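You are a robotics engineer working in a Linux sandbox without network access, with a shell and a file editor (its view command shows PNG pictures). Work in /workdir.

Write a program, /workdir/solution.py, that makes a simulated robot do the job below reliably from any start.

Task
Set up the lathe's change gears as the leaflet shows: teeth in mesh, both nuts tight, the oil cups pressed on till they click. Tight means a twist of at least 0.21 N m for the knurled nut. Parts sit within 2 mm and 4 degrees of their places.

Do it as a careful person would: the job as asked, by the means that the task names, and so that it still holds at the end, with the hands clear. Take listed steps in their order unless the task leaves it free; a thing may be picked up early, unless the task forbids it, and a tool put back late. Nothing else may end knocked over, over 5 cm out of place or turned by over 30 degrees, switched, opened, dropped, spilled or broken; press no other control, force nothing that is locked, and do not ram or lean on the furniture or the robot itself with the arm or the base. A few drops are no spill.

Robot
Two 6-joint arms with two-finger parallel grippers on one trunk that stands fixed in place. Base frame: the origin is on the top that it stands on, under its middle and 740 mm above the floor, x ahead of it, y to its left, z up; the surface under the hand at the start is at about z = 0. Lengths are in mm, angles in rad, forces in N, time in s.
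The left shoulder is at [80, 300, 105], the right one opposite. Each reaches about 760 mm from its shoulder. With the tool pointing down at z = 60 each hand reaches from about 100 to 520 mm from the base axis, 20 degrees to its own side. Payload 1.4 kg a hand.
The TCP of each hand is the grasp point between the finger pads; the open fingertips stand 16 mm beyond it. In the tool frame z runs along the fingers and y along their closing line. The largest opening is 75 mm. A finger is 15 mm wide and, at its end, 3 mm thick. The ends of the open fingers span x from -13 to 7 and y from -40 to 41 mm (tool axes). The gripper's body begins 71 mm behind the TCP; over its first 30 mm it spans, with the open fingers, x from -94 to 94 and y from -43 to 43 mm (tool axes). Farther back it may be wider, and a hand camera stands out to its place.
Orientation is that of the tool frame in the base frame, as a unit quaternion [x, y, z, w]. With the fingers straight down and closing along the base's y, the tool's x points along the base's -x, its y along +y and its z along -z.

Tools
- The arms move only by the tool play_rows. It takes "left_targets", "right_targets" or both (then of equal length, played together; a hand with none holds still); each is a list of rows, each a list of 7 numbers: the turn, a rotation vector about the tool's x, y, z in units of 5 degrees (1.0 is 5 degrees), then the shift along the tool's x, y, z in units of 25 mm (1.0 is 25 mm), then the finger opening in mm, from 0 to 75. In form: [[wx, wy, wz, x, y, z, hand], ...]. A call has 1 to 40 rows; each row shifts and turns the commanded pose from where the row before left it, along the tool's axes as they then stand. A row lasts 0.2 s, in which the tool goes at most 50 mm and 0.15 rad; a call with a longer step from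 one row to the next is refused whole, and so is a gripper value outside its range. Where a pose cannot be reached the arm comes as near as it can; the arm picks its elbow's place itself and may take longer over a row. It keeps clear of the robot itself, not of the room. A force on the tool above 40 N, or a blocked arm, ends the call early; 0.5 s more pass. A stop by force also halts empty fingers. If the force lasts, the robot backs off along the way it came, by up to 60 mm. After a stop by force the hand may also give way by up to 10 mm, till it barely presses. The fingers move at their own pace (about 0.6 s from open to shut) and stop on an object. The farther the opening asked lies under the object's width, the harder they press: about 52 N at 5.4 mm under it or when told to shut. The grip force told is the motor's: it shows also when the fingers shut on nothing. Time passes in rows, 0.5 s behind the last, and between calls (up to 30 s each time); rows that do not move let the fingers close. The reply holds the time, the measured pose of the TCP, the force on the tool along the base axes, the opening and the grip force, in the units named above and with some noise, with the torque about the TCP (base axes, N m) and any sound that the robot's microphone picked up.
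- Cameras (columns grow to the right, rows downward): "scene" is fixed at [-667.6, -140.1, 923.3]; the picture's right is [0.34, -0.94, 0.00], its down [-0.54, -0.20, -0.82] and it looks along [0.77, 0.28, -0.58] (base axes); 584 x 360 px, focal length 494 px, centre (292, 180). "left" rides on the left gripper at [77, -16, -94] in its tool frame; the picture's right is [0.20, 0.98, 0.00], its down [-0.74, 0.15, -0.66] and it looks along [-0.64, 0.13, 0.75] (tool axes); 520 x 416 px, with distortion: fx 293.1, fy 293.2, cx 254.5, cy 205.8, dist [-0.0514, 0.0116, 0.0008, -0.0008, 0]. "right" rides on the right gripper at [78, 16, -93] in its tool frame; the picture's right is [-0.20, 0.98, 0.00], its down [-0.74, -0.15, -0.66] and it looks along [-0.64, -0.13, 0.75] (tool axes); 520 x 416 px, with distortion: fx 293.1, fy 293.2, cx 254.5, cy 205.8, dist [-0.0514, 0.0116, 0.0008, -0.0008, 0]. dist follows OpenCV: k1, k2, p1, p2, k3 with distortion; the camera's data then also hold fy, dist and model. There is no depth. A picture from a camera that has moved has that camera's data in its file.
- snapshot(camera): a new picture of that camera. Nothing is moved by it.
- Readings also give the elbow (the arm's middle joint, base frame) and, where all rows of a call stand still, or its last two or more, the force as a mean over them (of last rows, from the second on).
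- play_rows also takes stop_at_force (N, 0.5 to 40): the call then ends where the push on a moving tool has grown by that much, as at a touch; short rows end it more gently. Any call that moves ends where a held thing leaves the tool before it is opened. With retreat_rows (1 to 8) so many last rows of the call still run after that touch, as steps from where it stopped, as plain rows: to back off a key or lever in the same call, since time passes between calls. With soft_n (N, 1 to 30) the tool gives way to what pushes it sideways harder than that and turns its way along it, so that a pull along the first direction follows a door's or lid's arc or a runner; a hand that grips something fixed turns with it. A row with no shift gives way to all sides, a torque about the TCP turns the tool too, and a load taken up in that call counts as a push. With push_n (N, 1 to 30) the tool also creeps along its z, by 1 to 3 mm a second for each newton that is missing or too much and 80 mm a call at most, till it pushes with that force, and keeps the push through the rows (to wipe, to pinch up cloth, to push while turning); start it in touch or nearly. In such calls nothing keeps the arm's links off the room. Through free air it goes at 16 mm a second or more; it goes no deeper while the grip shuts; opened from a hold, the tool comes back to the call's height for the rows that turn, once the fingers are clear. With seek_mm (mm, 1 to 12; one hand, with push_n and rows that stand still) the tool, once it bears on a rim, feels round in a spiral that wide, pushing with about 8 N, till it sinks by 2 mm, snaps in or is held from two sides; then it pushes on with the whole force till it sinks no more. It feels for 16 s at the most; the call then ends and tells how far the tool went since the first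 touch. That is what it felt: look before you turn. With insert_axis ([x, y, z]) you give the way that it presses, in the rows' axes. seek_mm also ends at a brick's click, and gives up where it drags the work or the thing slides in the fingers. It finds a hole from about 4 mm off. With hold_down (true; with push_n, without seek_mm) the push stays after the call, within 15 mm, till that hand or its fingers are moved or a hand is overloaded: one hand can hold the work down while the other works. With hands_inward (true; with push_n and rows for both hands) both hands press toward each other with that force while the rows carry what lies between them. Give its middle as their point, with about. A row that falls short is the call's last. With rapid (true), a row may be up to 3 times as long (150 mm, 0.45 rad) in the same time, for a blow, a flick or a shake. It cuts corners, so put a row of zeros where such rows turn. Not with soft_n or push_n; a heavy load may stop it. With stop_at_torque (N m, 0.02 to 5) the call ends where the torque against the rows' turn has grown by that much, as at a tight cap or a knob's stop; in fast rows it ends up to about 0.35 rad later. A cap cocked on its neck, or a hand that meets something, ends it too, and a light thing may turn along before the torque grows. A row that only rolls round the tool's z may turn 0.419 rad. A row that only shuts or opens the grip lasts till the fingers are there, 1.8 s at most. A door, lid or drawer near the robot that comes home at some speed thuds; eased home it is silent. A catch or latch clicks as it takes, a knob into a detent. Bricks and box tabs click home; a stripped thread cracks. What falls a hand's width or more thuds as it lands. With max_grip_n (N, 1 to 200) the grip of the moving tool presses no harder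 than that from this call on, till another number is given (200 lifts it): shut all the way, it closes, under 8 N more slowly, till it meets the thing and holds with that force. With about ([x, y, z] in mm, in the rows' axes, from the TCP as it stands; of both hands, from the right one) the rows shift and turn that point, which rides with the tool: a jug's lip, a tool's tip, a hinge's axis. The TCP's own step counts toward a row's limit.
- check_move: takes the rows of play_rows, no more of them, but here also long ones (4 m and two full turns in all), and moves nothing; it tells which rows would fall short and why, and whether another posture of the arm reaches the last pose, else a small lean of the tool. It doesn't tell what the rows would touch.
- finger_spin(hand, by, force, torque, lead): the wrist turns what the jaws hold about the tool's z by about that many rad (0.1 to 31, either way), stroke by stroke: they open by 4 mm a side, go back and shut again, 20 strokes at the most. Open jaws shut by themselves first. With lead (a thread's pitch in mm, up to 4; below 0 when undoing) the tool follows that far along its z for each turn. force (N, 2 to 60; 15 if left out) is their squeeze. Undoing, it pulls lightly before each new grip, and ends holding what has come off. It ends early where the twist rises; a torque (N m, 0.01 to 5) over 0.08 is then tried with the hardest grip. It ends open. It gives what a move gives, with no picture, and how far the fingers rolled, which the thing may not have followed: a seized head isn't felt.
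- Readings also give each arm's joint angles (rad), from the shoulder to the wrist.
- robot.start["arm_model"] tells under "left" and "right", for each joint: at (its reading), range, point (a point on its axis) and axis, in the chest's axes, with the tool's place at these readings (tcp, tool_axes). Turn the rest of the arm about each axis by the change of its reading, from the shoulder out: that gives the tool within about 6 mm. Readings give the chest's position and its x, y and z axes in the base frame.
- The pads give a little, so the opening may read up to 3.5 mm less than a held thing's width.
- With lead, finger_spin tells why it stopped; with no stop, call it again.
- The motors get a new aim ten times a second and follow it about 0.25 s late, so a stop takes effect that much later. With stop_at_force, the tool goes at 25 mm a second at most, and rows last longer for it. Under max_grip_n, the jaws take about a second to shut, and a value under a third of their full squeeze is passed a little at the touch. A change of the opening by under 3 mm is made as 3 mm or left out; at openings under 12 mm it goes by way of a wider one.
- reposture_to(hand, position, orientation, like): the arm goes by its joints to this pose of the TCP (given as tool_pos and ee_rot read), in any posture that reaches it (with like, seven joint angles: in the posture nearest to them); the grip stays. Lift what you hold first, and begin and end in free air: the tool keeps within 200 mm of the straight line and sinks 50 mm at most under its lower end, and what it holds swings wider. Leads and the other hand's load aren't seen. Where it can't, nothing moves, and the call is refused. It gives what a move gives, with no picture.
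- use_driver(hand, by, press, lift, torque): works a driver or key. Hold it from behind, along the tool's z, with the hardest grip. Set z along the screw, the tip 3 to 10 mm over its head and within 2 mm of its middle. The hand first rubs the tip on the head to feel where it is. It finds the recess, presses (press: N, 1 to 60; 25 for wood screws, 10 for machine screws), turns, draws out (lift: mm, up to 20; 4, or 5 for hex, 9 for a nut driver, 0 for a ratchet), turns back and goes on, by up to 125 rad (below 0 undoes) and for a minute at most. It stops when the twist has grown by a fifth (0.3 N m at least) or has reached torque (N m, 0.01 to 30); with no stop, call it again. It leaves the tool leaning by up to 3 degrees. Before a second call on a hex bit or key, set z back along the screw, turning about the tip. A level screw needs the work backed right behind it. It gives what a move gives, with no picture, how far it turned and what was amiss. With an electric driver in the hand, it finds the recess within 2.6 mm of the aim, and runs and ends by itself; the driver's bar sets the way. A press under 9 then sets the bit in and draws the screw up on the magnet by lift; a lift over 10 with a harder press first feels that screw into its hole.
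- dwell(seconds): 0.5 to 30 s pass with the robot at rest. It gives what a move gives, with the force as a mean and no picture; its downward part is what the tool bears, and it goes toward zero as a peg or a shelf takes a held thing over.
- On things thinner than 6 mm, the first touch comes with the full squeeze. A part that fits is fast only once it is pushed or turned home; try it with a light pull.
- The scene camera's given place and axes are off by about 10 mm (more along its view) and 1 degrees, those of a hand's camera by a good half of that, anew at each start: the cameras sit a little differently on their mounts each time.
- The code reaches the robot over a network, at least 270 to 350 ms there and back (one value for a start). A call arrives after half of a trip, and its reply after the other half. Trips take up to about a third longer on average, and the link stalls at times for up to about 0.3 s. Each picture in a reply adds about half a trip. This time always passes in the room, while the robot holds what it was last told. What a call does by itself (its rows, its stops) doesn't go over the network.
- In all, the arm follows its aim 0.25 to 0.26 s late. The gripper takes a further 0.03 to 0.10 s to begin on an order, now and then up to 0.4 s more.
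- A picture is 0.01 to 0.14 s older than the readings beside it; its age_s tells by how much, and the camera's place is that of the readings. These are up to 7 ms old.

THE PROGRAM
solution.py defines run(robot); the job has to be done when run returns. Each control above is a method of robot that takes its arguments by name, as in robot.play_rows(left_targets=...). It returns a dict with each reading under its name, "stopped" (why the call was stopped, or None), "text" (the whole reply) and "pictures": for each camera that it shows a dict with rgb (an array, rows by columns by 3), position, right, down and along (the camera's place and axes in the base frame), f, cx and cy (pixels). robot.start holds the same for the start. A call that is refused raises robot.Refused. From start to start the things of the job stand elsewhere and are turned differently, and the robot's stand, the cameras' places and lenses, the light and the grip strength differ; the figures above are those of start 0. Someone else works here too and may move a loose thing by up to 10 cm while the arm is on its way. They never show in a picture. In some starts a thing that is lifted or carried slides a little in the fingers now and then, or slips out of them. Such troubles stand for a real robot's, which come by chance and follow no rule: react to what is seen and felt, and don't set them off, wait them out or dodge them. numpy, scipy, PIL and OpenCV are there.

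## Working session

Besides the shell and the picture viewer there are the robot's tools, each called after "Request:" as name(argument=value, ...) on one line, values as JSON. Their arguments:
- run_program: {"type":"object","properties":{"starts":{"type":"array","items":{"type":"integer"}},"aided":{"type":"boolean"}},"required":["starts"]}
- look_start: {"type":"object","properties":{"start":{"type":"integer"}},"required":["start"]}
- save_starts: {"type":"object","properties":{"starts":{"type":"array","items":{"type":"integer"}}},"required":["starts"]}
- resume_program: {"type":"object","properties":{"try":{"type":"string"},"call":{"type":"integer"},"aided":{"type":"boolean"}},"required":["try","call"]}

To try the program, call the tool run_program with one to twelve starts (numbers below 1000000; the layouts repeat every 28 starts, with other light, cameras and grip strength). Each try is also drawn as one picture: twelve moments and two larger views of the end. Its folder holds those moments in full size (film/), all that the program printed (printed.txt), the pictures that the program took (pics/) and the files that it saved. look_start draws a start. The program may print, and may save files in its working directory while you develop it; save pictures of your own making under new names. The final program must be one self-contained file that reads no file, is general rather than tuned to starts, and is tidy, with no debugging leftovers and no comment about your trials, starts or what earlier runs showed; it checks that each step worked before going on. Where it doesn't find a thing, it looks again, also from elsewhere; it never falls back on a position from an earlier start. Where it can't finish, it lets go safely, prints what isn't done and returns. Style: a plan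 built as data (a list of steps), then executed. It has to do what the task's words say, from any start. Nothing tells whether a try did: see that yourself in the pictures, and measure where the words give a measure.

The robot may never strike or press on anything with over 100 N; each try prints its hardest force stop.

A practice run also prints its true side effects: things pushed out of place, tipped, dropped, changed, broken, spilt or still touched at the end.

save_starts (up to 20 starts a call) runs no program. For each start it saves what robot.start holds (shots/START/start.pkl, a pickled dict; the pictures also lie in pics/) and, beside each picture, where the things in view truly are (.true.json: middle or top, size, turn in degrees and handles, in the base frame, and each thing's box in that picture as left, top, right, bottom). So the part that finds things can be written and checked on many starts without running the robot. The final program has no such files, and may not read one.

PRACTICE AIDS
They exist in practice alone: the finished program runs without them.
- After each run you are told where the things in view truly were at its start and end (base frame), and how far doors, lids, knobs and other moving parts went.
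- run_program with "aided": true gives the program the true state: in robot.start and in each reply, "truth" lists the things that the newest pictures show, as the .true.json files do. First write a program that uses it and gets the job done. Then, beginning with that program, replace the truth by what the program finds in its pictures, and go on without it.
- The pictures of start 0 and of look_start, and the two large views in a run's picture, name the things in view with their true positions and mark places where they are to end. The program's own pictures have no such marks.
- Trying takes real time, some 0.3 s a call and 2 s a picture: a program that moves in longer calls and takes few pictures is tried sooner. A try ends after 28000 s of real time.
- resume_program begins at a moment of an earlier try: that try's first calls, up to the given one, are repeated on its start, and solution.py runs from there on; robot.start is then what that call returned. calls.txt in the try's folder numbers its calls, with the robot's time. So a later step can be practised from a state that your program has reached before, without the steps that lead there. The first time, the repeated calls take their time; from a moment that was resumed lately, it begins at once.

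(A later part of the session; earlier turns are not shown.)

```bash
cd /workdir; cat src/06_arm* src/07_bench*
```

```text
# ---------------------------------------------------------------- one arm

class Failure(Exception):
    """A step did not work."""


class Stopped(Failure):
    """The robot ended a move early."""


class Arm:
    """An arm with its camera: where it truly is, and how to move it there."""

    DEAD_BAND = np.array([0.005, 0.015, 0.013, 0.013, 0.015, 0.014])
    FINEST = np.array([0.001, 0.002, 0.002, 0.002, 0.003, 0.005])
    PLAY = (0.002, 0.0025, 0.0025, 0.003, 0.003, 0.003)
    STIFFNESS = np.array([85, 85, 85, 42, 13, 15])      # N m / rad

    def __init__(self, robot, side, belief):
        self.robot, self.side, self.belief = robot, side, belief
        self.chain = Chain(robot.start["arm_model"][side], np.array(robot.start["chest position"]))
        self.offsets, self.play_slot = belief.add([0.015] * 3 + [0.05] * 3), belief.add(self.PLAY)
        self.sag, self.load_sag = belief.add([0.003, 0.005, 0.02, 0.02]), belief.add([0.003, 0.004, 0.01, 0.01])
        self.stand, self.wrist = belief.add([0.015] * 3 + [12] * 3), belief.add([0.04] * 3 + [4] * 3)
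        self.held, self.in_hand = None, np.eye(4)
        # Whatever the joints' errors, the readings place the hand about right in the middle of its reach.
        middle = pose(self.chain.base * [1, 1, 0] + (330, 0, 60), hand_axes(0, 0))
        self.q = self.chain.joints(middle)
        belief.learn(self.slopes(middle[:3, 3])[3:], np.zeros((3, 3)), np.eye(3) / 4 ** 2, np.zeros(3))
        self.read(robot.start)
        self.command, self.push, self.opening = self.q.copy(), 0.0, min(self.gap, 75.0)
        self.told_mount = inverse(self.chain.forward(self.q)) @ camera_of(robot.start["pictures"][side])
        self.mount, self.practised, self.resting, self.heard = self.told_mount, False, False, ""
        self.rest_bearing, self.rest_height = self.bearing(self.tool[:3, 3]), max(self.tool[2, 3], 160)

    def read(self, reply):
        told = pose(reply[self.side + "_tool_pos"], Rotation.from_quat(reply[self.side + "_ee_rot"]).as_matrix())
        q = self.chain.joints(told)
        self.q = np.array(reply[self.side + "_joint angles"])[Chain.MOVING] if q is None else q
        self.gap, self.reply = reply[self.side + "_finger_gap"], reply

    # ---- where it truly is

    def torques(self, q):
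        """What the arm's own weight and its load put on joints two to five (N m)."""
        tool, points, axes = self.chain.links(q)
        middles = np.array([points[1] + points[2], points[2] + points[3], 2 * points[4], points[5] + tool[:3, 3]]) / 2
        levers = np.cross(np.vstack([middles, tool[:3, 3]])[None] - points[1:5, None], UP * -0.0098)
        moments = np.einsum("jmk,jk->jm", levers, axes[1:5])
        carried = np.array([[1, 1, 0.5, 0.8], [0, 1, 0.5, 0.8], [0, 0, 0.5, 0.8], [0, 0, 0, 0.8]])
        return (moments[:, :4] * carried).sum(1), moments[:, 4] * (self.held.kind.mass if self.held else 0)

    def bend(self, q):
        mean, (own, load) = self.belief.mean, self.torques(q)
        return mean[self.offsets] + np.r_[0, mean[self.sag] * own + mean[self.load_sag] * load, 0]

    def footing(self):
        foot = pose(self.chain.base)
        return twisted(foot, self.belief.mean[self.stand]) @ inverse(foot)

    def tool_at(self, q):
        return self.footing() @ twisted(self.chain.forward(q + self.bend(q)), self.belief.mean[self.wrist])

    @property
    def tool(self):
        return self.tool_at(self.q + self.belief.mean[self.play_slot])

    def joints_for(self, tool):
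        """The readings at which the fingers truly stand at this pose; None if out of reach."""
        flange = inverse(self.footing()) @ tool @ inverse(twisted(np.eye(4), self.belief.mean[self.wrist]))
        bent = self.chain.joints(flange)
        return None if bent is None else bent - self.bend(bent - self.belief.mean[self.offsets])

    def slopes(self, origin):
        """How the hand's pose, taken about a point, changes with each number of the belief."""
        def screws(axes, points):
            return np.vstack([axes.T, np.cross(axes, origin - points).T])

        def body(frame):
            return np.hstack([screws(frame[:3, :3].T, frame[:3, 3]), np.vstack([np.zeros((3, 3)), frame[:3, :3]])])
        _, points, axes = self.chain.links(self.q + self.bend(self.q))
        joints, (own, load) = screws(axes, points), self.torques(self.q)
        slopes = np.zeros((6, len(self.belief.mean)))
        slopes[:, self.offsets] = slopes[:, self.play_slot] = joints
        slopes[:, self.sag], slopes[:, self.load_sag] = joints[:, 1:5] * own, joints[:, 1:5] * load
        slopes[:, self.stand], slopes[:, self.wrist] = body(pose(self.chain.base)), body(self.tool)
        return slopes

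    def balls(self, q, gap, loaded=True):
        """The hand, what it holds and the forearm, at these readings."""
        tool, points, axes = self.chain.links(q + self.bend(q))
        footing = self.footing()
        tool, points = footing @ twisted(tool, self.belief.mean[self.wrist]), apply(footing, points)
        parts = [placed(tool, hand_balls(gap, np.sign(self.mount[1, 3]))), balls_along(points[2], points[3], 45),
                 np.r_[points[4], 50][None]]
        if self.held and loaded:
            parts.append(placed(tool @ self.in_hand, thing_balls(self.held.kind)))
        return np.vstack(parts)

    def blocks(self):
        """The whole arm as it stands, as something to keep away from."""
        tool, points, _ = self.chain.links(self.q)
        rods = [(points[1], points[2], 45), (points[2], points[3], 45), (points[4], apply(tool, (-44, 0, -60)), 60),
                apply(tool, [(-20, 0, -70), (0, 0, 5)]).tolist() + [45], apply(tool, [(0, 0, -120), (85, 0, -105)]).tolist() + [40]]
        return [rod(*each) for each in rods]

    def bearing(self, point):
        """The direction in which a point lies from the arm's base."""
        return np.arctan2(point[1] - self.chain.base[1], point[0] - self.chain.base[0])

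    def distance(self, point):
        return np.linalg.norm(point[:2] - self.chain.base[:2])

    # ---- its camera

    def find_mount(self, data):
        """Learns from the fingers in a picture how the camera sits; tells whether they showed well."""
        mount, quality = find_mount(Picture(data, self.told_mount), self.gap)
        if quality > 0.5:
            self.mount = mount
        return quality > 0.5

    def snapshot(self):
        data = self.robot.snapshot(camera=self.side)["pictures"][self.side]
        q = self.chain.joints(camera_of(data) @ inverse(self.told_mount))
        self.q = self.q if q is None else q
        return data

    def develop(self, data):
        picture = Picture(data, self.tool @ self.mount)
        mask_hand(picture, self.tool, self.gap)
        return picture

    # ---- moving

    def row(self, twist):
        return [float(value) for value in np.r_[twist[:3] / np.radians(5), twist[3:] / 25, self.opening]]

    def play(self, path, then_open=None, **options):
        """Commands one row for each set of joint angles, and after them another opening if one is given."""
        self.resting, path = False, [self.command, *path]
        rows = [self.row(twist_between(self.chain.forward(a), self.chain.forward(b))) for a, b in zip(path, path[1:])]
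        if then_open is not None:
            self.opening = float(np.clip(then_open, 0, 75))
            rows, path = rows + [self.row(np.zeros(6))], path + path[-1:]
        for first in range(0, len(rows), 40):
            try:
                self.read(self.robot.play_rows(**{self.side + "_targets": rows[first:first + 40]}, **options))
            except self.robot.Refused as refusal:
                raise Failure(f"a move was refused: {refusal}") from refusal
            self.belief.forget(self.play_slot, self.PLAY)
            self.command = np.array(path[:first + 41][-1])
            self.heard += "".join(line for line in self.reply["text"].splitlines() if line.startswith("heard"))
            if self.reply["stopped"]:
                self.command, self.push = self.q.copy(), 0.0
                raise Stopped(self.reply["stopped"])

    def give(self, q, push):
        """How far the soft joints must be sent beyond q to bear the load and to push down (N)."""
        tool, points, axes = self.chain.links(q)
        weight = 9.8 * self.held.kind.mass if self.held else 0.0
        return np.cross(axes, tool[:3, 3] - points) @ UP * (weight - push) / 1000 / self.STIFFNESS

    def steps(self, stations, pace):
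        """Rows' worth of joint angles from the command through the stations, at most pace mm each."""
        path = []
        for start, end in zip([self.command, *stations], stations):
            tools = [self.chain.forward(start + (end - start) * share) for share in np.linspace(0, 1, 5)]
            twists = np.array([twist_between(a, b) for a, b in zip(tools, tools[1:])]) * 4
            count = int(max(np.linalg.norm(twists[:, 3:], axis=1).max() / pace,
                            np.linalg.norm(twists[:, :3], axis=1).max() / min(0.14, pace / 120))) + 1
            path += [start + (end - start) * (k + 1) / count for k in range(count)]
        return path

    def go(self, stations, pace=30.0, push=0.0, free=True, **options):
        """Moves through sets of joint angles, leading each joint by its friction.

        In free air the command cannot lie far from the readings, and is corrected if it seems to.
        """
        slack = self.command - self.q - self.give(self.q, self.push)
        if free:
            self.command += np.clip(slack, -1.3 * self.DEAD_BAND, 1.3 * self.DEAD_BAND) - slack
        lead, aims = np.clip(slack, -0.85 * self.DEAD_BAND, 0.85 * self.DEAD_BAND), []
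        for start, end in zip([self.q, *stations], stations):
            lead = np.where(np.abs(end - start) > self.FINEST, np.sign(end - start) * 0.85 * self.DEAD_BAND, lead)
            aims.append(end + lead + self.give(end, push))
        self.push = push
        self.play(self.steps(aims, pace), **options)

    def within_reach(self, tool, margin=0.03):
        """The readings for a pose, or None if it is too near the arm's limits."""
        q = self.joints_for(tool)
        return q if self.chain.margin(q) >= margin else None

    def reach(self, tool):
        q = self.within_reach(tool, 0.0)
        if q is None:
            raise Failure(f"the {self.side} hand cannot reach {np.round(tool[:3, 3])}")
        return q

    def line(self, end, start=None):
        """Joint angles along a straight line of the hand."""
        start = self.tool if start is None else start
        twist = nudge_between(start, end)
        count = int(max(np.linalg.norm(twist[3:]) / 25, np.linalg.norm(twist[:3]) / 0.2)) + 1
        return [self.reach(nudged(start, twist * (k + 1) / count)) for k in range(count)]

    def settle(self, tool, within, height_within):
        """Nudges the hand until it stands at a pose, urging on the joints that stick."""
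        urge = np.zeros(6)
        for attempt in range(5):
            miss = nudge_between(self.tool_at(self.q), tool) * [30, 30, 15, 1, 1, within / height_within]
            if np.linalg.norm(miss) < within * (1 + 0.15 * attempt):
                break
            before, goal = self.q, self.reach(tool)
            self.go([goal + urge], pace=6.0)
            stuck = (np.abs(self.q - before) < 0.3 * np.abs(goal - before)) & (np.abs(goal - self.q) > self.FINEST)
            urge = stuck * (urge + 0.25 * self.DEAD_BAND * np.sign(goal - before))

    def holds(self, kind):
        """Whether the fingers are shut on something as wide as this kind."""
        return self.opening == 0 and -4 < self.gap - kind.grip[0] < 2.5

    def release(self, opening):
        """Stops pushing and opens the fingers."""
        self.push = 0.0
        self.play(self.steps([self.q], 25.0), then_open=opening)


# ---------------------------------------------------------------- the bench and what is seen on it

@dataclass
class Sighting:
    merit: float
    kind: Kind
    frame: np.ndarray


def gap_between(first, second):
    """The level distance between the middles of two things or sightings."""
    return np.linalg.norm((apply(first.frame, first.kind.middle) - apply(second.frame, second.kind.middle))[:2])


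class Bench:
    """The arms and the things, kept up to date from pictures."""

    FIT_NOISE = spread_of(0.002, 0.002, 0.15, 0.25)
    SIGHT = 450.0       # how far from a hand's camera parts are sought
    TRUSTED = 0.3

    def __init__(self, robot, wanted):
        self.robot, self.belief, self.wanted = robot, Belief(), list(wanted)
        self.arms = [Arm(robot, side, self.belief) for side in ("left", "right")]
        self.main = self.plate = self.rack = self.last_known = None
        self.loose, self.fitted, self.fixtures = [], [], [(MAST, np.eye(4))]
        self.woods = {"scene": [], "left": [], "right": []}

    @property
    def helper(self):
        return self.arms[self.main is self.arms[0]]

    def standing(self, but=None):
        """Kind and frame of the things that stay where they are."""
        plate = [] if self.plate in (None, but) else [(PLATE, self.plate.frame)]
        return plate + [(kind, self.plate.frame @ place) for kind, place in self.fitted] + self.fixtures

    def carried(self, but=None):
        return [(arm.held.kind, arm.tool @ arm.in_hand) for arm in self.arms if arm.held not in (None, but)]

    def shapes(self, but=None):
        """Kind and frame of every known thing that is not in a hand."""
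        loose = [(thing.kind, thing.frame) for thing in self.loose if thing is not but and thing.trust > self.TRUSTED]
        ribs = [(RIB, upright(*thing.frame[:2, 3], 0, yaw_of(self.rack))) for thing in self.loose
                if thing.kind is WASHER and self.on_rack(thing.frame[:3, 3])]
        return self.standing(but) + loose + ribs

    def candidates(self, kind):
        things = [thing for thing in self.loose if thing.kind is kind and thing.trust > self.TRUSTED]
        return sorted(things, key=lambda thing: -thing.trust)

    def on_rack(self, point):
        return (np.abs(apply(inverse(self.rack), point)[:2]) < (165, 38)).all()

    def level_for(self, kind, point):
        """The height of what a part lies on at this place."""
        if (np.abs(apply(inverse(self.plate.frame), point)[:2]) < (108, 52)).all():
            return PLATE.slab[1]
        return RACK_TOP if kind in (BAR, WASHER) and self.on_rack(point) else 0.0

    # ---- pictures

    def look(self, arm):
        """A picture from a hand's camera, or from the scene camera if there is no arm."""
        if arm:
            picture = arm.develop(arm.snapshot())
        else:
            data = self.robot.snapshot(camera="scene")["pictures"]["scene"]
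            picture = Picture(data, camera_of(data))
        for other in self.arms:
            points = other.chain.links(other.q)[1]
            foot = points[0] * [1, 1, 0]
            picture.cover_balls(balls_along(foot, points[1], 58))
            picture.cover([foot + grid((-45, 45), (-112, 112), 4)], grow=2)
            if other is not arm:
                picture.cover_balls(np.vstack([other.balls(other.q, other.gap), balls_along(points[1], points[2], 45)]))
        woods, tint = self.woods[arm.side if arm else "scene"], picture.wood_tint()
        woods += [] if tint is None else [tint]
        picture.wood = np.median(woods, axis=0) if woods else WOOD
        return picture

    @staticmethod
    def in_front(picture, kind, frame, shapes):
        """Those of the shapes that may hide some of a thing."""
        def off_sight(other, place):
            way = frame[:3, 3] - picture.eye
            share = np.clip((place[:3, 3] - picture.eye) @ way / (way @ way), 0, 1)
            return np.linalg.norm(place[:3, 3] - picture.eye - share * way) - other.radius - other.height
        return [shape for shape in shapes if off_sight(*shape) < kind.radius]

    def share_in_view(self, picture, kind, frame, shapes):
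        middle = apply(frame, kind.middle)
        points = 0.7 * apply(frame, np.vstack(solids(kind))) + 0.3 * middle
        shown = picture.shows(points)
        for other, place in self.in_front(picture, kind, frame, shapes):
            shown &= ~hides(other, place, points, picture.eye, 0.5)
        return shown.mean()

    # ---- finding parts

    def guesses(self, picture, kind):
        """Scores and frames of what has a kind's colour and silhouette."""
        if kind is BAR:
            frame, score = vote_bar([picture], upright(*picture.eye[:2]), self.SIGHT)
            return [(score, self.rested(picture, kind, shifted(frame, UP * RACK_TOP)))]
        return [match(picture, kind, self.rested(picture, kind, frame), kind.radius / 2 + 6)
                for frame in blots(picture, kind, self.SIGHT)]

    def rested(self, picture, kind, frame):
        """The frame slid along the line of sight until the thing lies on something."""
        middle = apply(frame, kind.middle)
        for level in (PLATE.slab[1], RACK_TOP, 0.0):
            place = picture.on_level(picture.project(middle), level + kind.middle[2])[0]
            if self.level_for(kind, place) == level:
                break
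        return shifted(frame, place - middle)

    def sightings(self, picture):
        """The wanted parts that a picture shows; of two in one place, the likelier."""
        found, kept, solid = [], [], self.standing() + self.carried()
        for kind in set(self.wanted):
            for score, frame in self.guesses(picture, kind):
                if score > 0.3 and self.share_in_view(picture, kind, frame, solid) > 0.6:
                    fit = fit_thing(picture, kind, frame, spread_of(0.01, 0.05, 4, 1), (4, 3, 2, 2),
                                    self.in_front(picture, kind, frame, solid))
                    found.append(Sighting(score * fit.quality * min(fit.count / 25, 1), kind, frame))
        for sighting in sorted(found, key=lambda each: -each.merit):
            if sighting.merit > 0.22 and all(gap_between(sighting, other) > sighting.kind.girth + other.kind.girth - 4
                                             for other in kept):
                kept.append(sighting)
        return kept

    def review(self, picture):
        """Brings the loose parts up to date with a picture; returns those that it shows."""
        unseen, seen = list(self.loose), []
        for sighting in self.sightings(picture):
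            distance = np.linalg.norm(sighting.frame[:3, 3] - picture.eye)
            near = [thing for thing in unseen if thing.kind is sighting.kind
                    and gap_between(thing, sighting) < 10 + 0.04 * max(distance, thing.seen_from)]
            thing = min(near, key=lambda each: gap_between(each, sighting), default=None)
            if thing:
                unseen.remove(thing)
            elif sighting.merit < 0.45 and any(other.trust > 0.6 and gap_between(other, sighting) < other.kind.radius + 5
                                               for other in unseen):
                continue
            else:
                thing = Thing(self.belief, sighting.kind, sighting.frame)
            if distance < max(1.2 * thing.seen_from, 220):
                thing.put(sighting.frame)
                thing.seen_from = distance
            thing.trust = min(thing.trust + sighting.merit * min(1, 350 / distance), 1.5)
            seen.append(thing)
        for thing in unseen:
            distance = np.linalg.norm(thing.frame[:3, 3] - picture.eye)
            if any(gap_between(thing, other) < thing.kind.girth + other.kind.girth - 8 for other in seen):
                thing.trust -= 200 / distance
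            elif distance < 420 and self.share_in_view(picture, thing.kind, thing.frame,
                                                       self.shapes(thing) + self.carried()) > 0.9:
                thing.trust -= (200 / distance) ** 2
        self.loose = seen + [thing for thing in unseen if thing.trust > 0]
        return seen

    # ---- measuring

    def expectation(self, arm, thing):
        """How a thing's place in the camera's view depends on the belief, and how unsure it is."""
        slopes = -arm.slopes(thing.frame[:3, 3])
        slopes[:, thing.slot] = np.eye(6)
        return slopes, slopes @ self.belief.spread @ slopes.T + self.FIT_NOISE

    def learn(self, arm, picture, thing, fit):
        sight = thing.frame[:3, 3] - picture.eye
        along = np.r_[0, 0, 0, sight * np.linalg.norm(sight) * 0.15 / (picture.focal[0] * thing.kind.radius)]
        self.belief.learn(self.expectation(arm, thing)[0], self.FIT_NOISE + np.outer(along, along), fit.information,
                          fit.information @ nudge_between(thing.frame, fit.frame) + fit.pull)
        picture.camera = arm.tool @ arm.mount

    def fit(self, arm, picture, thing, starts, reaches):
        others = self.in_front(picture, thing.kind, starts[0], self.shapes(thing) + self.carried())
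        return fit_best(picture, thing.kind, starts, self.expectation(arm, thing)[1], reaches, others)

    def measure_part(self, arm, picture, thing):
        """Learns exactly where a part is that a review has just shown; tells whether its edges agreed."""
        fit = self.fit(arm, picture, thing, [thing.frame], (8, 5, 3, 2, 2))
        if fit.quality > 0.45 and thing.kind.teeth:
            thing.put(thing.frame @ upright(0, 0, 0, yaw_of(inverse(thing.frame) @ fit.frame)))
        if fit.quality > 0.45:
            self.learn(arm, picture, thing, fit)
        return fit.quality > 0.45

    def measure_plate(self, arm, picture):
        """Learns from the plate where it is expected; tells whether it was there."""
        frame = self.plate.frame
        around = [shifted(frame, direction(way) * 7) for way in np.arange(4) * np.pi / 2]
        for starts, reaches in (([frame], (5, 3, 2, 2)), ([frame, *around], (16, 12, 8, 5, 3, 2, 2))):
            fit = self.fit(arm, picture, self.plate, starts, reaches)
            if fit.count <= 40:
                break
            if fit.quality > 0.55:
                self.learn(arm, picture, self.plate, fit)
                return True
        return False

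    def recognise_plate(self, arm, picture):
        """Seeks the plate near where it is expected, either way round; tells whether it was found."""
        rough, score = vote_plate([picture], self.plate.frame, 120)
        ways = (0, np.pi) if self.main is None else (np.pi * (abs(wrap(yaw_of(rough) - yaw_of(self.plate.frame))) > 1.6),)
        starts = [rough @ upright(0, 0, 0, way) @ pose((slide, 0, 0)) for way in ways for slide in (0, -6, 6)]
        fit = self.fit(arm, picture, self.plate, starts, (16, 12, 8, 5, 3, 2, 2))
        if score < 0.2 or fit.quality < 0.55 or fit.count < 80:
            return False
        if self.main in (None, arm):
            self.plate.put(upright(*fit.frame[:2, 3], 0, yaw_of(fit.frame)), Thing.UNSURE)
        self.learn(arm, picture, self.plate, fit)
        return True

    def measure_held(self, arm, picture):
        """Learns how a part sits in the fingers; tells whether it showed well."""
        def shows(points):
            local = apply(inverse(tool), points)
            return picture.shows(points) | before_fingers(local, arm.mount[:3, 3], arm.gap) & picture.frames(points)
        tool, kind = arm.tool, arm.held.kind
        frame, pinch = tool @ arm.in_hand, tool @ pose((0, 0, 10))
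        lever = adjoint(shifted(pinch, -frame[:3, 3]))
        spread = lever @ np.diag(np.square([0.015, 0.04, 0.015, 2, 0.4, 1.5])) @ lever.T
        fit = fit_best(picture, kind, [frame], spread, (8, 5, 3, 2, 2), shows=shows)
        if fit.quality < 0.75:
            starts = [pinch @ pose((x, 0, z), turn([0, lean, 0])) @ inverse(pinch) @ frame
                      for x in (0, -5, 5) for z in (0, -4, 4) for lean in (0, -0.2, 0.2)]
            other = fit_best(picture, kind, starts, spread, (6, 4, 3, 2, 2), shows=shows)
            fit = other if other.quality > fit.quality + 0.08 else fit
        if fit.quality > 0.45:
            arm.in_hand = inverse(tool) @ fit.frame
        return fit.quality > 0.45

    def height_on_stud(self, picture, kind, axis, lowest, highest):
        """How high a picture shows a part on a stud's axis; None if it does not show it there."""
        others, fits = self.standing() + self.carried(), []
        for height in np.arange(lowest, highest, 2.5):
            frame = axis @ upright(0, 0, height)
            points = 0.8 * apply(frame, np.vstack(solids(kind))) + 0.2 * apply(frame, kind.middle)
            if picture.sample(kind.colour, points).sum() > 0.3 * picture.shows(points).sum():
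                fits.append(fit_thing(picture, kind, frame, spread_of(0.01, 0.01, 0.3, 2), (4, 3, 2, 2), others))
        best = max(fits, key=lambda fit: fit.quality * fit.count / (fit.count + 10), default=None)
        return (inverse(axis) @ best.frame)[2, 3] if best and best.quality > 0.5 else None
```

```bash
cd /workdir; cat src/08_route* src/09_survey* src/10_fetch*
```

```text
# ---------------------------------------------------------------- ways through the room

class Router:
    """Finds clear ways for one arm among the things as they now stand."""

    LEVEL = 118.0       # nothing but the leaflet and the robot stands as high
    # Ways to get up there within the arm's reach: lean outward (rad) and shift outward (mm).
    EXITS = ((0, 0), (0.15, 0), (0, -50), (0.3, 0), (0, 50), (0.15, -110), (0.5, 0), (0.15, 90), (0.3, -200), (0.4, 130))

    def __init__(self, bench, arm, but=None, alone=False):
        self.arm = arm
        blocks = [block for shape in bench.shapes(but) for block in blocks_of(*shape)]
        for other in bench.arms:
            blocks += [] if other is arm else stand_blocks(other) + ([] if alone else other.blocks())
        self.room, self.body = Room(blocks), Room(stand_blocks(arm) + TRUNK)
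        self.doubt = 0 if arm.practised else 12

    def clearance(self, q, gap, loaded=True):
        """How far the arm keeps from the things, the table and the robot's own keep-out zone."""
        balls = self.arm.balls(q, gap, loaded)
        wide = placed(self.arm.chain.forward(q), hand_balls(75, np.sign(self.arm.mount[1, 3])))
        large = balls[balls[:, 3] > 5]
        return min(self.room.clearance(balls), (large[:, 2] - large[:, 3]).min() + 6, self.body.clearance(wide) + 5)

    def clear(self, stations, gap, margin):
        return all(self.clearance(q, gap) >= margin for q in stations)

    def lowest(self, q, gap):
        balls = self.arm.balls(q, gap)
        return (balls[:, 2] - balls[:, 3]).min()

    def exits(self, q, gap):
        """Up to three clear ways from q to the travelling level, the plainest first."""
        arm, tool, found = self.arm, self.arm.tool_at(q), []
        rise = self.LEVEL + self.doubt - self.lowest(q, gap)
        if rise < 3:
            return [[q]]
        margin = min(5, self.clearance(q, gap) - 1)
        outward, knee = direction(arm.bearing(tool[:3, 3])), shifted(tool, UP * min(rise / 2, 15))
        for lean, shift in self.EXITS:
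            top = nudged(tool, np.r_[np.cross(outward, UP) * lean, outward * shift + UP * (rise + 30 * lean)])
            if arm.within_reach(top) is not None:
                with contextlib.suppress(Failure):
                    way = [q] + (arm.line(knee, tool) if arm.within_reach(knee) is not None else [])
                    way += arm.line(top, arm.tool_at(way[-1]))
                    if self.clear(way[1:], gap, margin):
                        found.append(way)
            if len(found) == 3:
                break
        return found

    def crossing(self, stations, gap):
        """Whether the joints may sweep from station to station at the travelling level."""
        margin = min(10 + self.doubt, self.clearance(stations[0], gap) - 1, self.clearance(stations[-1], gap) - 1)
        for start, end in zip(stations, stations[1:]):
            count = int(np.abs((end - start) * [500, 400, 300, 200, 200, 120]).max() / 20) + 1
            for q in np.linspace(start, end, count + 1)[1:]:
                if self.clearance(q, gap) < margin or self.lowest(q, gap) < self.LEVEL - 10:
                    return False
        return True

    def detours(self, start, end):
        """Stations between two others: none, or with the hand drawn in and up."""
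        yield []
        for radius, z, tilt in ((210, 200, 0.35), (155, 190, 0.2), (150, 175, 0.05)):
            for shares in ((0.5,), (0, 1)):
                bearings = [self.arm.chain.signs[0] * (start[0] + (end[0] - start[0]) * share) for share in shares]
                stations = [self.arm.within_reach(lookout(self.arm, bearing, radius, z, tilt)) for bearing in bearings]
                yield stations if all(q is not None for q in stations) else []

    def route(self, goal, gap):
        """Stations from where the arm is to the goal; None if there is no clear way."""
        arm, end = self.arm, self.arm.tool_at(goal)
        if np.linalg.norm((end - arm.tool)[:2, 3]) < 50 and np.abs(goal - arm.q).max() < 0.7:
            with contextlib.suppress(Failure):
                way = arm.line(end)
                if self.clear(way, gap, min(5, self.clearance(arm.q, gap) - 1, self.clearance(goal, gap) - 1)):
                    return way
        ways = list(itertools.product(self.exits(arm.q, gap), self.exits(goal, gap)))
        for choices in zip(*(self.detours(out[-1], back[-1]) for out, back in ways)):
            for (out, back), vias in zip(ways, choices):
                if self.crossing([out[-1], *vias, back[-1]], gap):
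                    return out[1:] + vias + back[::-1]
        return None

    def travel(self, tools, margin=4.0):
        """Goes to the first of these poses that has a clear way to it; tells whether one had."""
        gap = max(self.arm.gap, self.arm.opening)
        for tool in tools:
            goal = self.arm.within_reach(tool)
            if goal is not None and self.clearance(goal, gap) >= margin + self.doubt:
                way = self.route(goal, gap)
                if way:
                    self.arm.go(way)
                    return True
        return False


def stand_blocks(arm):
    foot = arm.chain.base * [1, 1, 0]
    return [(pose(foot + UP * 75), (0, 0, 75, 63)), (pose(foot + UP * 4), (38, 105, 4, 0))]


TRUNK = [(pose(UP * 75), (0, 0, 75, 42))]


def views(arm, point, distance, turns=(0, 0.4, -0.4, 0.8, -0.8, 1.3, -1.3), tilts=(0.22, 0.05, 0.45, 0.7, 0.95, -0.25)):
    """Poses from which the hand's camera sees a point in front of its fingers."""
    for turned, tilt in sorted(itertools.product(turns, tilts),
                               key=lambda pair: turns.index(pair[0]) + tilts.index(pair[1])):
        axes = hand_axes(arm.bearing(point) + turned, tilt)
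        yield pose(point - axes[:, 2] * distance, axes)


def lookout(arm, bearing, radius, z, tilt):
    return pose(arm.chain.base * [1, 1, 0] + direction(bearing) * radius + UP * z, hand_axes(bearing, tilt))


# ---------------------------------------------------------------- getting to know the bench

def inward(arm):
    """The sense of turning that takes an arm toward the other."""
    return -np.sign(arm.chain.base[1])


def rest(bench, arm, bearing=None):
    """Draws the hand up and in over its own base."""
    bearing = arm.rest_bearing if bearing is None else bearing
    poses = [lookout(arm, bearing, radius, arm.rest_height, tilt) for radius in (150, 200) for tilt in (0.1, 0.4, 0.8)]
    arm.resting = Router(bench, arm).travel(poses, margin=-10)


def find_plate(bench):
    """Finds the plate from afar, and makes the arm that is nearer to it the main one. Returns its pictures."""
    for turned in (0, 0.6, 1.2, 1.8):
        for arm in bench.arms:
            arm.opening = 0.0
            rest(bench, arm, arm.rest_bearing + inward(arm) * turned)
        frame, score = vote_plate([bench.look(arm) for arm in [None, *bench.arms]], pose((300, 0, 0)), 450)
        if score > 0.4:
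            bench.plate = Thing(bench.belief, PLATE, frame, Thing.UNSURE)
            arm = min(bench.arms, key=lambda each: each.distance(frame[:3, 3]))
            pictures = practise(bench, arm)
            if arm.practised:
                bench.main = arm
                return pictures
            bench.plate = None
    raise Failure("the gear plate was not found")


def practise(bench, arm):
    """Looks at the plate from several sides to learn the arm's errors; returns the pictures that showed it."""
    arm.opening, pictures, cameras = 0.0, [], []
    for turned, distance in ((0, 165), (0.7, 145), (-0.7, 145), (0, 130), (0.35, 200), (-0.35, 240), (0, 300), (0.5, 300)):
        poses = views(arm, apply(bench.plate.frame, PLATE.middle), distance, turns=(turned, turned / 2))
        if len(pictures) < 4 and Router(bench, arm).travel(poses):
            picture = bench.look(arm)
            if pictures and bench.measure_plate(arm, picture) or bench.recognise_plate(arm, picture):
                pictures.append(picture)
                cameras.append(inverse(bench.plate.frame) @ picture.camera)
    for picture, camera in zip(pictures, cameras):
        picture.camera = bench.plate.frame @ camera
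    arm.practised = len(pictures) >= 2
    return pictures


def find_rack_and_leaflet(bench, pictures):
    """Places the rack by the bar that lies on it, and the leaflet that stands behind it."""
    middle = bench.plate.frame[:3, 3]
    bar, score = vote_bar(pictures, upright(*middle[:2]), 300)
    if score < 0.4:
        return False
    if apply(inverse(bar), middle)[1] > 0:
        bar = bar @ upright(0, 0, 0, np.pi)
    leaflet = vote_leaflet(pictures, bar @ pose((0, 100, 0)))[0]
    bench.rack = bar @ pose((52, 0, 0))
    bench.fixtures += [(LEAFLET, leaflet @ LEAFLET_LEAN), (RACK, bench.rack)]
    return True


def take_turn(bench, arm):
    """Gets the other arm out of the way and this one ready; tells whether it is."""
    for other in bench.arms:
        if other is not arm and not other.resting:
            rest(bench, other)
    if not arm.practised:
        practise(bench, arm)
    return arm.practised


def look_round(bench, arm):
    """Takes a picture and learns from all that it shows; returns it, and the loose parts in it."""
    picture = bench.look(arm)
    bench.measure_plate(arm, picture)
    return picture, bench.review(picture)


def sweep(arm, radius, tilt, bearings):
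    """For each bearing, poses that look outward over the table."""
    for bearing in bearings:
        yield arm, [lookout(arm, bearing * inward(arm), radius + farther, z, tilt + lean)
                    for z in (155, 180) for farther in (0, 40, -60, -110) for lean in (0, 0.15, 0.3)]


def near_sweep(arm):
    return sweep(arm, 130, 0.02, (-0.7, -0.1, 0.5, 1.1, 1.7, 2.2))


def survey(bench):
    """Finds the plate, the rack and the leaflet, and the parts that lie near."""
    for arm in bench.arms:
        if not any(arm.find_mount(data) for data in itertools.chain([bench.robot.start["pictures"][arm.side]],
                                                                    (arm.snapshot() for _ in range(2)))):
            print(f"The {arm.side} fingers do not show well in their camera.")
    pictures = find_plate(bench)
    for arm, poses in near_sweep(bench.main):
        if Router(bench, arm).travel(poses):
            pictures.append(bench.look(arm))
            bench.measure_plate(arm, pictures[-1])
    if not find_rack_and_leaflet(bench, pictures):
        raise Failure("the tie bar was not found on its rack")
    for picture in pictures:
        bench.review(picture)


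def search(bench, kind):
    """Looks from one place after another until a part of this kind is known."""
    main, helper = bench.main, bench.helper
    hints = [(main, views(main, bench.last_known, 150, turns=(turned, turned / 2))) for turned in (0, 0.9, -0.9)]
    far = (1.9, 1.4, 0.9, 0.4, -0.1, -0.6)
    for arm, poses in itertools.chain(hints * (bench.last_known is not None), sweep(main, 300, 0.25, far), near_sweep(main),
                                      near_sweep(helper), sweep(helper, 300, 0.25, far[:4])):
        if bench.candidates(kind):
            break
        if take_turn(bench, arm):
            arm.opening = 0.0
            if Router(bench, arm).travel(poses):
                look_round(bench, arm)
    bench.last_known = None
    if not bench.candidates(kind):
        raise Failure(f"no {kind.name} was found")


# ---------------------------------------------------------------- picking up and setting down

TURNS = (0, 0.3, -0.3, 0.6, -0.6, 0.9, -0.9, 1.2, -1.2, 1.5, -1.5, 1.8, -1.8)
TILTS = (0.22, 0.35, 0.1, 0.47, -0.05, -0.2, 0.6, -0.35, 0.7, 0.8, -0.5, 0.87, 0.94, 1.0)


@dataclass
class Grasp:
    """One way to take hold of a part: the heading and tilt of the fingers, and how far they open beyond it."""
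    arm: Arm
    kind: Kind
    heading: float
    tilt: float
    spare: float = 24.0

    @property
    def opening(self):
        return self.kind.grip[0] + self.spare

    def tool(self, frame, above=0.0):
        """The hand's pose round a part that stands at this frame."""
        heading = self.heading
        if self.kind.slab:
            heading += wrap(yaw_of(frame) - heading, np.pi)
        axes = hand_axes(heading, self.tilt)
        position = frame[:3, 3] - axes @ [4.5 * self.tilt, 0, 12] * [1, 1, 0]
        return pose(position + UP * (self.kind.grip[1] + 16 * np.cos(self.tilt) + 7 * abs(np.sin(self.tilt)) + above), axes)

    def hover(self, frame):
        return self.tool(frame, self.kind.height - self.kind.grip[1] + 6) @ pose((0, 0, -20))

    def clearance(self, router, frame):
        """The least room that the hand has on its way down and while it shuts."""
        low, high = (self.arm.within_reach(tool, 0.05) for tool in (self.tool(frame), self.hover(frame)))
        if low is None or high is None:
            return -np.inf
        return min(router.clearance(q, gap) for q, gap in
                   ((low, self.opening), (low, self.kind.grip[0]), ((low + high) / 2, self.opening), (high, self.opening)))


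def grasps(bench, arm, thing, suits):
    """An arm's clear ways to take a part, each with its cost: roomy ones first, and those that suit."""
    kind, frame, ranked = thing.kind, thing.frame, []
    router, bearing = Router(bench, arm, but=thing, alone=True), arm.bearing(frame[:3, 3])
    headings = yaw_of(frame) + np.array([0, np.pi]) if kind.slab else bearing + np.array(TURNS)
    for tilt in TILTS:
        rooms = [(grasp, grasp.clearance(router, frame)) for grasp in
                 (Grasp(arm, kind, heading, tilt, spare) for heading in headings for spare in (24, 14))]
        costs = [(3 * abs(tilt - TILTS[0]) + 0.5 * abs(wrap(grasp.heading - bearing)) + (24 - grasp.spare) / 12
                  + 0.6 * max(8 - room, 0), grasp) for grasp, room in rooms if room > 1]
        if costs:
            unsuited = arm is bench.main and not suits(inverse(costs[0][1].tool(frame)) @ frame)
            ranked += [(cost + 4 * unsuited, grasp) for cost, grasp in sorted(costs, key=lambda pair: pair[0])[:4]]
        if ranked and min(cost for cost, _ in ranked) < 0.5:
            break
    return sorted(ranked, key=lambda pair: pair[0])


def choices(bench, kind, suits):
    """Parts of a kind, each with a grasp: the main arm's good ones, then those that take more trouble."""
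    costly = []
    for thing in bench.candidates(kind):
        ranked = grasps(bench, bench.main, thing, suits)
        good = [(thing, grasp) for cost, grasp in ranked[:6] if cost < 6]
        yield from good
        costly += [(cost, thing, grasp) for cost, grasp in ranked[len(good):]]
    for thing in bench.candidates(kind):
        costly += [(cost + 5, thing, grasp) for cost, grasp in grasps(bench, bench.helper, thing, suits)]
    yield from (choice[1:] for choice in sorted(costly, key=lambda choice: choice[0])[:30])


def approach(bench, kind, suits):
    """Takes a hand to just above a part and measures it from there; returns the part and the grasp."""
    for _ in range(8):
        search(bench, kind)
        for thing, grasp in choices(bench, kind, suits):
            arm, expected = grasp.arm, thing.frame
            if take_turn(bench, arm):
                arm.opening = grasp.opening
                if Router(bench, arm).travel([grasp.hover(expected)], margin=0):
                    break
        else:
            raise Failure(f"there is no clear way to the {kind.name}")
        picture, seen = look_round(bench, arm)
        if thing not in seen or not bench.measure_part(arm, picture, thing):
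            thing.trust, bench.last_known = min(thing.trust, bench.TRUSTED), expected[:3, 3]
        elif (np.linalg.norm((thing.frame - expected)[:3, 3]) < 12
              and grasp.clearance(Router(bench, arm, but=thing), thing.frame) > 1):
            return thing, grasp
    raise Failure(f"no {kind.name} could be seen well from close by")


def lift(arm, height):
    """Raises the hand by a height, or as far as it reaches."""
    for share in (1, 0.6, 0.3):
        top = shifted(arm.tool, UP * height * share)
        if arm.within_reach(top) is not None:
            return arm.go(arm.line(top), pace=15)


def take_hold(arm, thing, grasp):
    """Goes down round a part and shuts the fingers on it."""
    tool = grasp.tool(thing.frame)
    above = shifted(tool, UP * (thing.kind.height - thing.kind.grip[1] + 4))
    arm.go(arm.line(above) + arm.line(shifted(tool, UP * 2), above), pace=8)
    arm.settle(tool, 1.2, 2.0)
    if arm.tool[2, 3] - tool[2, 3] > 3.5:
        raise Failure(f"the fingers did not get down round the {thing.kind.name}")
    arm.play([], then_open=0, max_grip_n=200)
    if not arm.holds(thing.kind):
        raise Failure(f"the fingers missed the {thing.kind.name}")
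    arm.held, arm.in_hand = thing, inverse(arm.tool) @ thing.frame
    arm.in_hand[1, 3] -= apply(arm.in_hand, UP * (thing.kind.grip[1] + 5))[1]
    if thing.kind.slab:
        arm.in_hand = inverse(tool) @ thing.frame @ pose((0, 0, tool[2, 3] - arm.tool[2, 3]))


def let_go(arm, kind, spare=14):
    """Opens the fingers and draws them up off whatever lies between them."""
    arm.held = None
    arm.release(max(kind.grip[0], arm.gap * (arm.opening == 0)) + spare)
    lift(arm, kind.height - kind.grip[1] + 25)


def check_hold(arm):
    if not arm.holds(arm.held.kind):
        raise Failure(f"the {arm.held.kind.name} slipped out of the fingers")


def turned_to(arm, frame, heading):
    """The hand's pose that puts the held part at a frame, turned about its axis so that the hand has this heading."""
    return frame @ upright(0, 0, 0, heading - heading_of(frame @ inverse(arm.in_hand))) @ inverse(arm.in_hand)


def free_places(bench, kind):
    """Bare places before the leaflet, those that lie best for the main arm first."""
    middle, main = bench.plate.frame[:3, 3] * [1, 1, 0], bench.main
    room, steps = Room([block for shape in bench.shapes() for block in blocks_of(*shape)]), np.arange(-400, 401, 25)
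    places = [place for place in grid(steps, steps, 0) + middle
              if place[0] > 20 and apply(inverse(bench.rack), place)[1] < 30 and np.linalg.norm(place - middle) < 400
              and 200 < main.distance(place) < 490 and room.clearance(np.r_[place + UP * 10, kind.radius][None]) > 35]
    return sorted(places, key=lambda place: abs(main.distance(place) - 320) + 0.3 * np.linalg.norm(place - middle))


def set_down(bench, arm):
    """Stands the held part on a free place of the table."""
    thing, router = arm.held, Router(bench, arm)
    for place, turned in itertools.product(free_places(bench, thing.kind), TURNS):
        heading, frame = arm.bearing(place) + turned, pose(place)
        low = arm.within_reach(turned_to(arm, frame, heading), 0.05)
        again = Grasp(bench.main, thing.kind, bench.main.bearing(place), TILTS[0])
        if (low is not None and router.clearance(low, thing.kind.grip[0] + 14, loaded=False) > 2
                and again.clearance(Router(bench, bench.main, alone=True), frame) > 6
                and router.travel([turned_to(arm, shifted(frame, UP * 20), heading)], margin=0)):
            break
    else:
        raise Failure(f"there is no place to set the {thing.kind.name} down")
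    check_hold(arm)
    bench.measure_held(arm, look_round(bench, arm)[0])
    arm.settle(turned_to(arm, shifted(frame, UP * 6), heading), 2.0, 4.0)
    arm.go(arm.line(turned_to(arm, shifted(frame, -UP * 2), heading)), pace=3, push=1.5)
    stood = arm.tool @ arm.in_hand
    thing.put(upright(*stood[:2, 3], 0, yaw_of(stood)))
    bench.loose.append(thing)
    let_go(arm, thing.kind)


def fetch(bench, kind, suits):
    """Takes a part into the main hand, in a grip that suits; by way of the table if no such grip reaches it."""
    for _ in range(4):
        thing, grasp = approach(bench, kind, suits)
        arm, bench.last_known = grasp.arm, thing.frame[:3, 3]
        take_hold(arm, thing, grasp)
        bench.loose.remove(thing)
        lift(arm, 25)
        check_hold(arm)
        if arm is bench.main and suits(arm.in_hand):
            return
        set_down(bench, arm)
    raise Failure(f"the {kind.name} could not be taken in a suitable grip")
```

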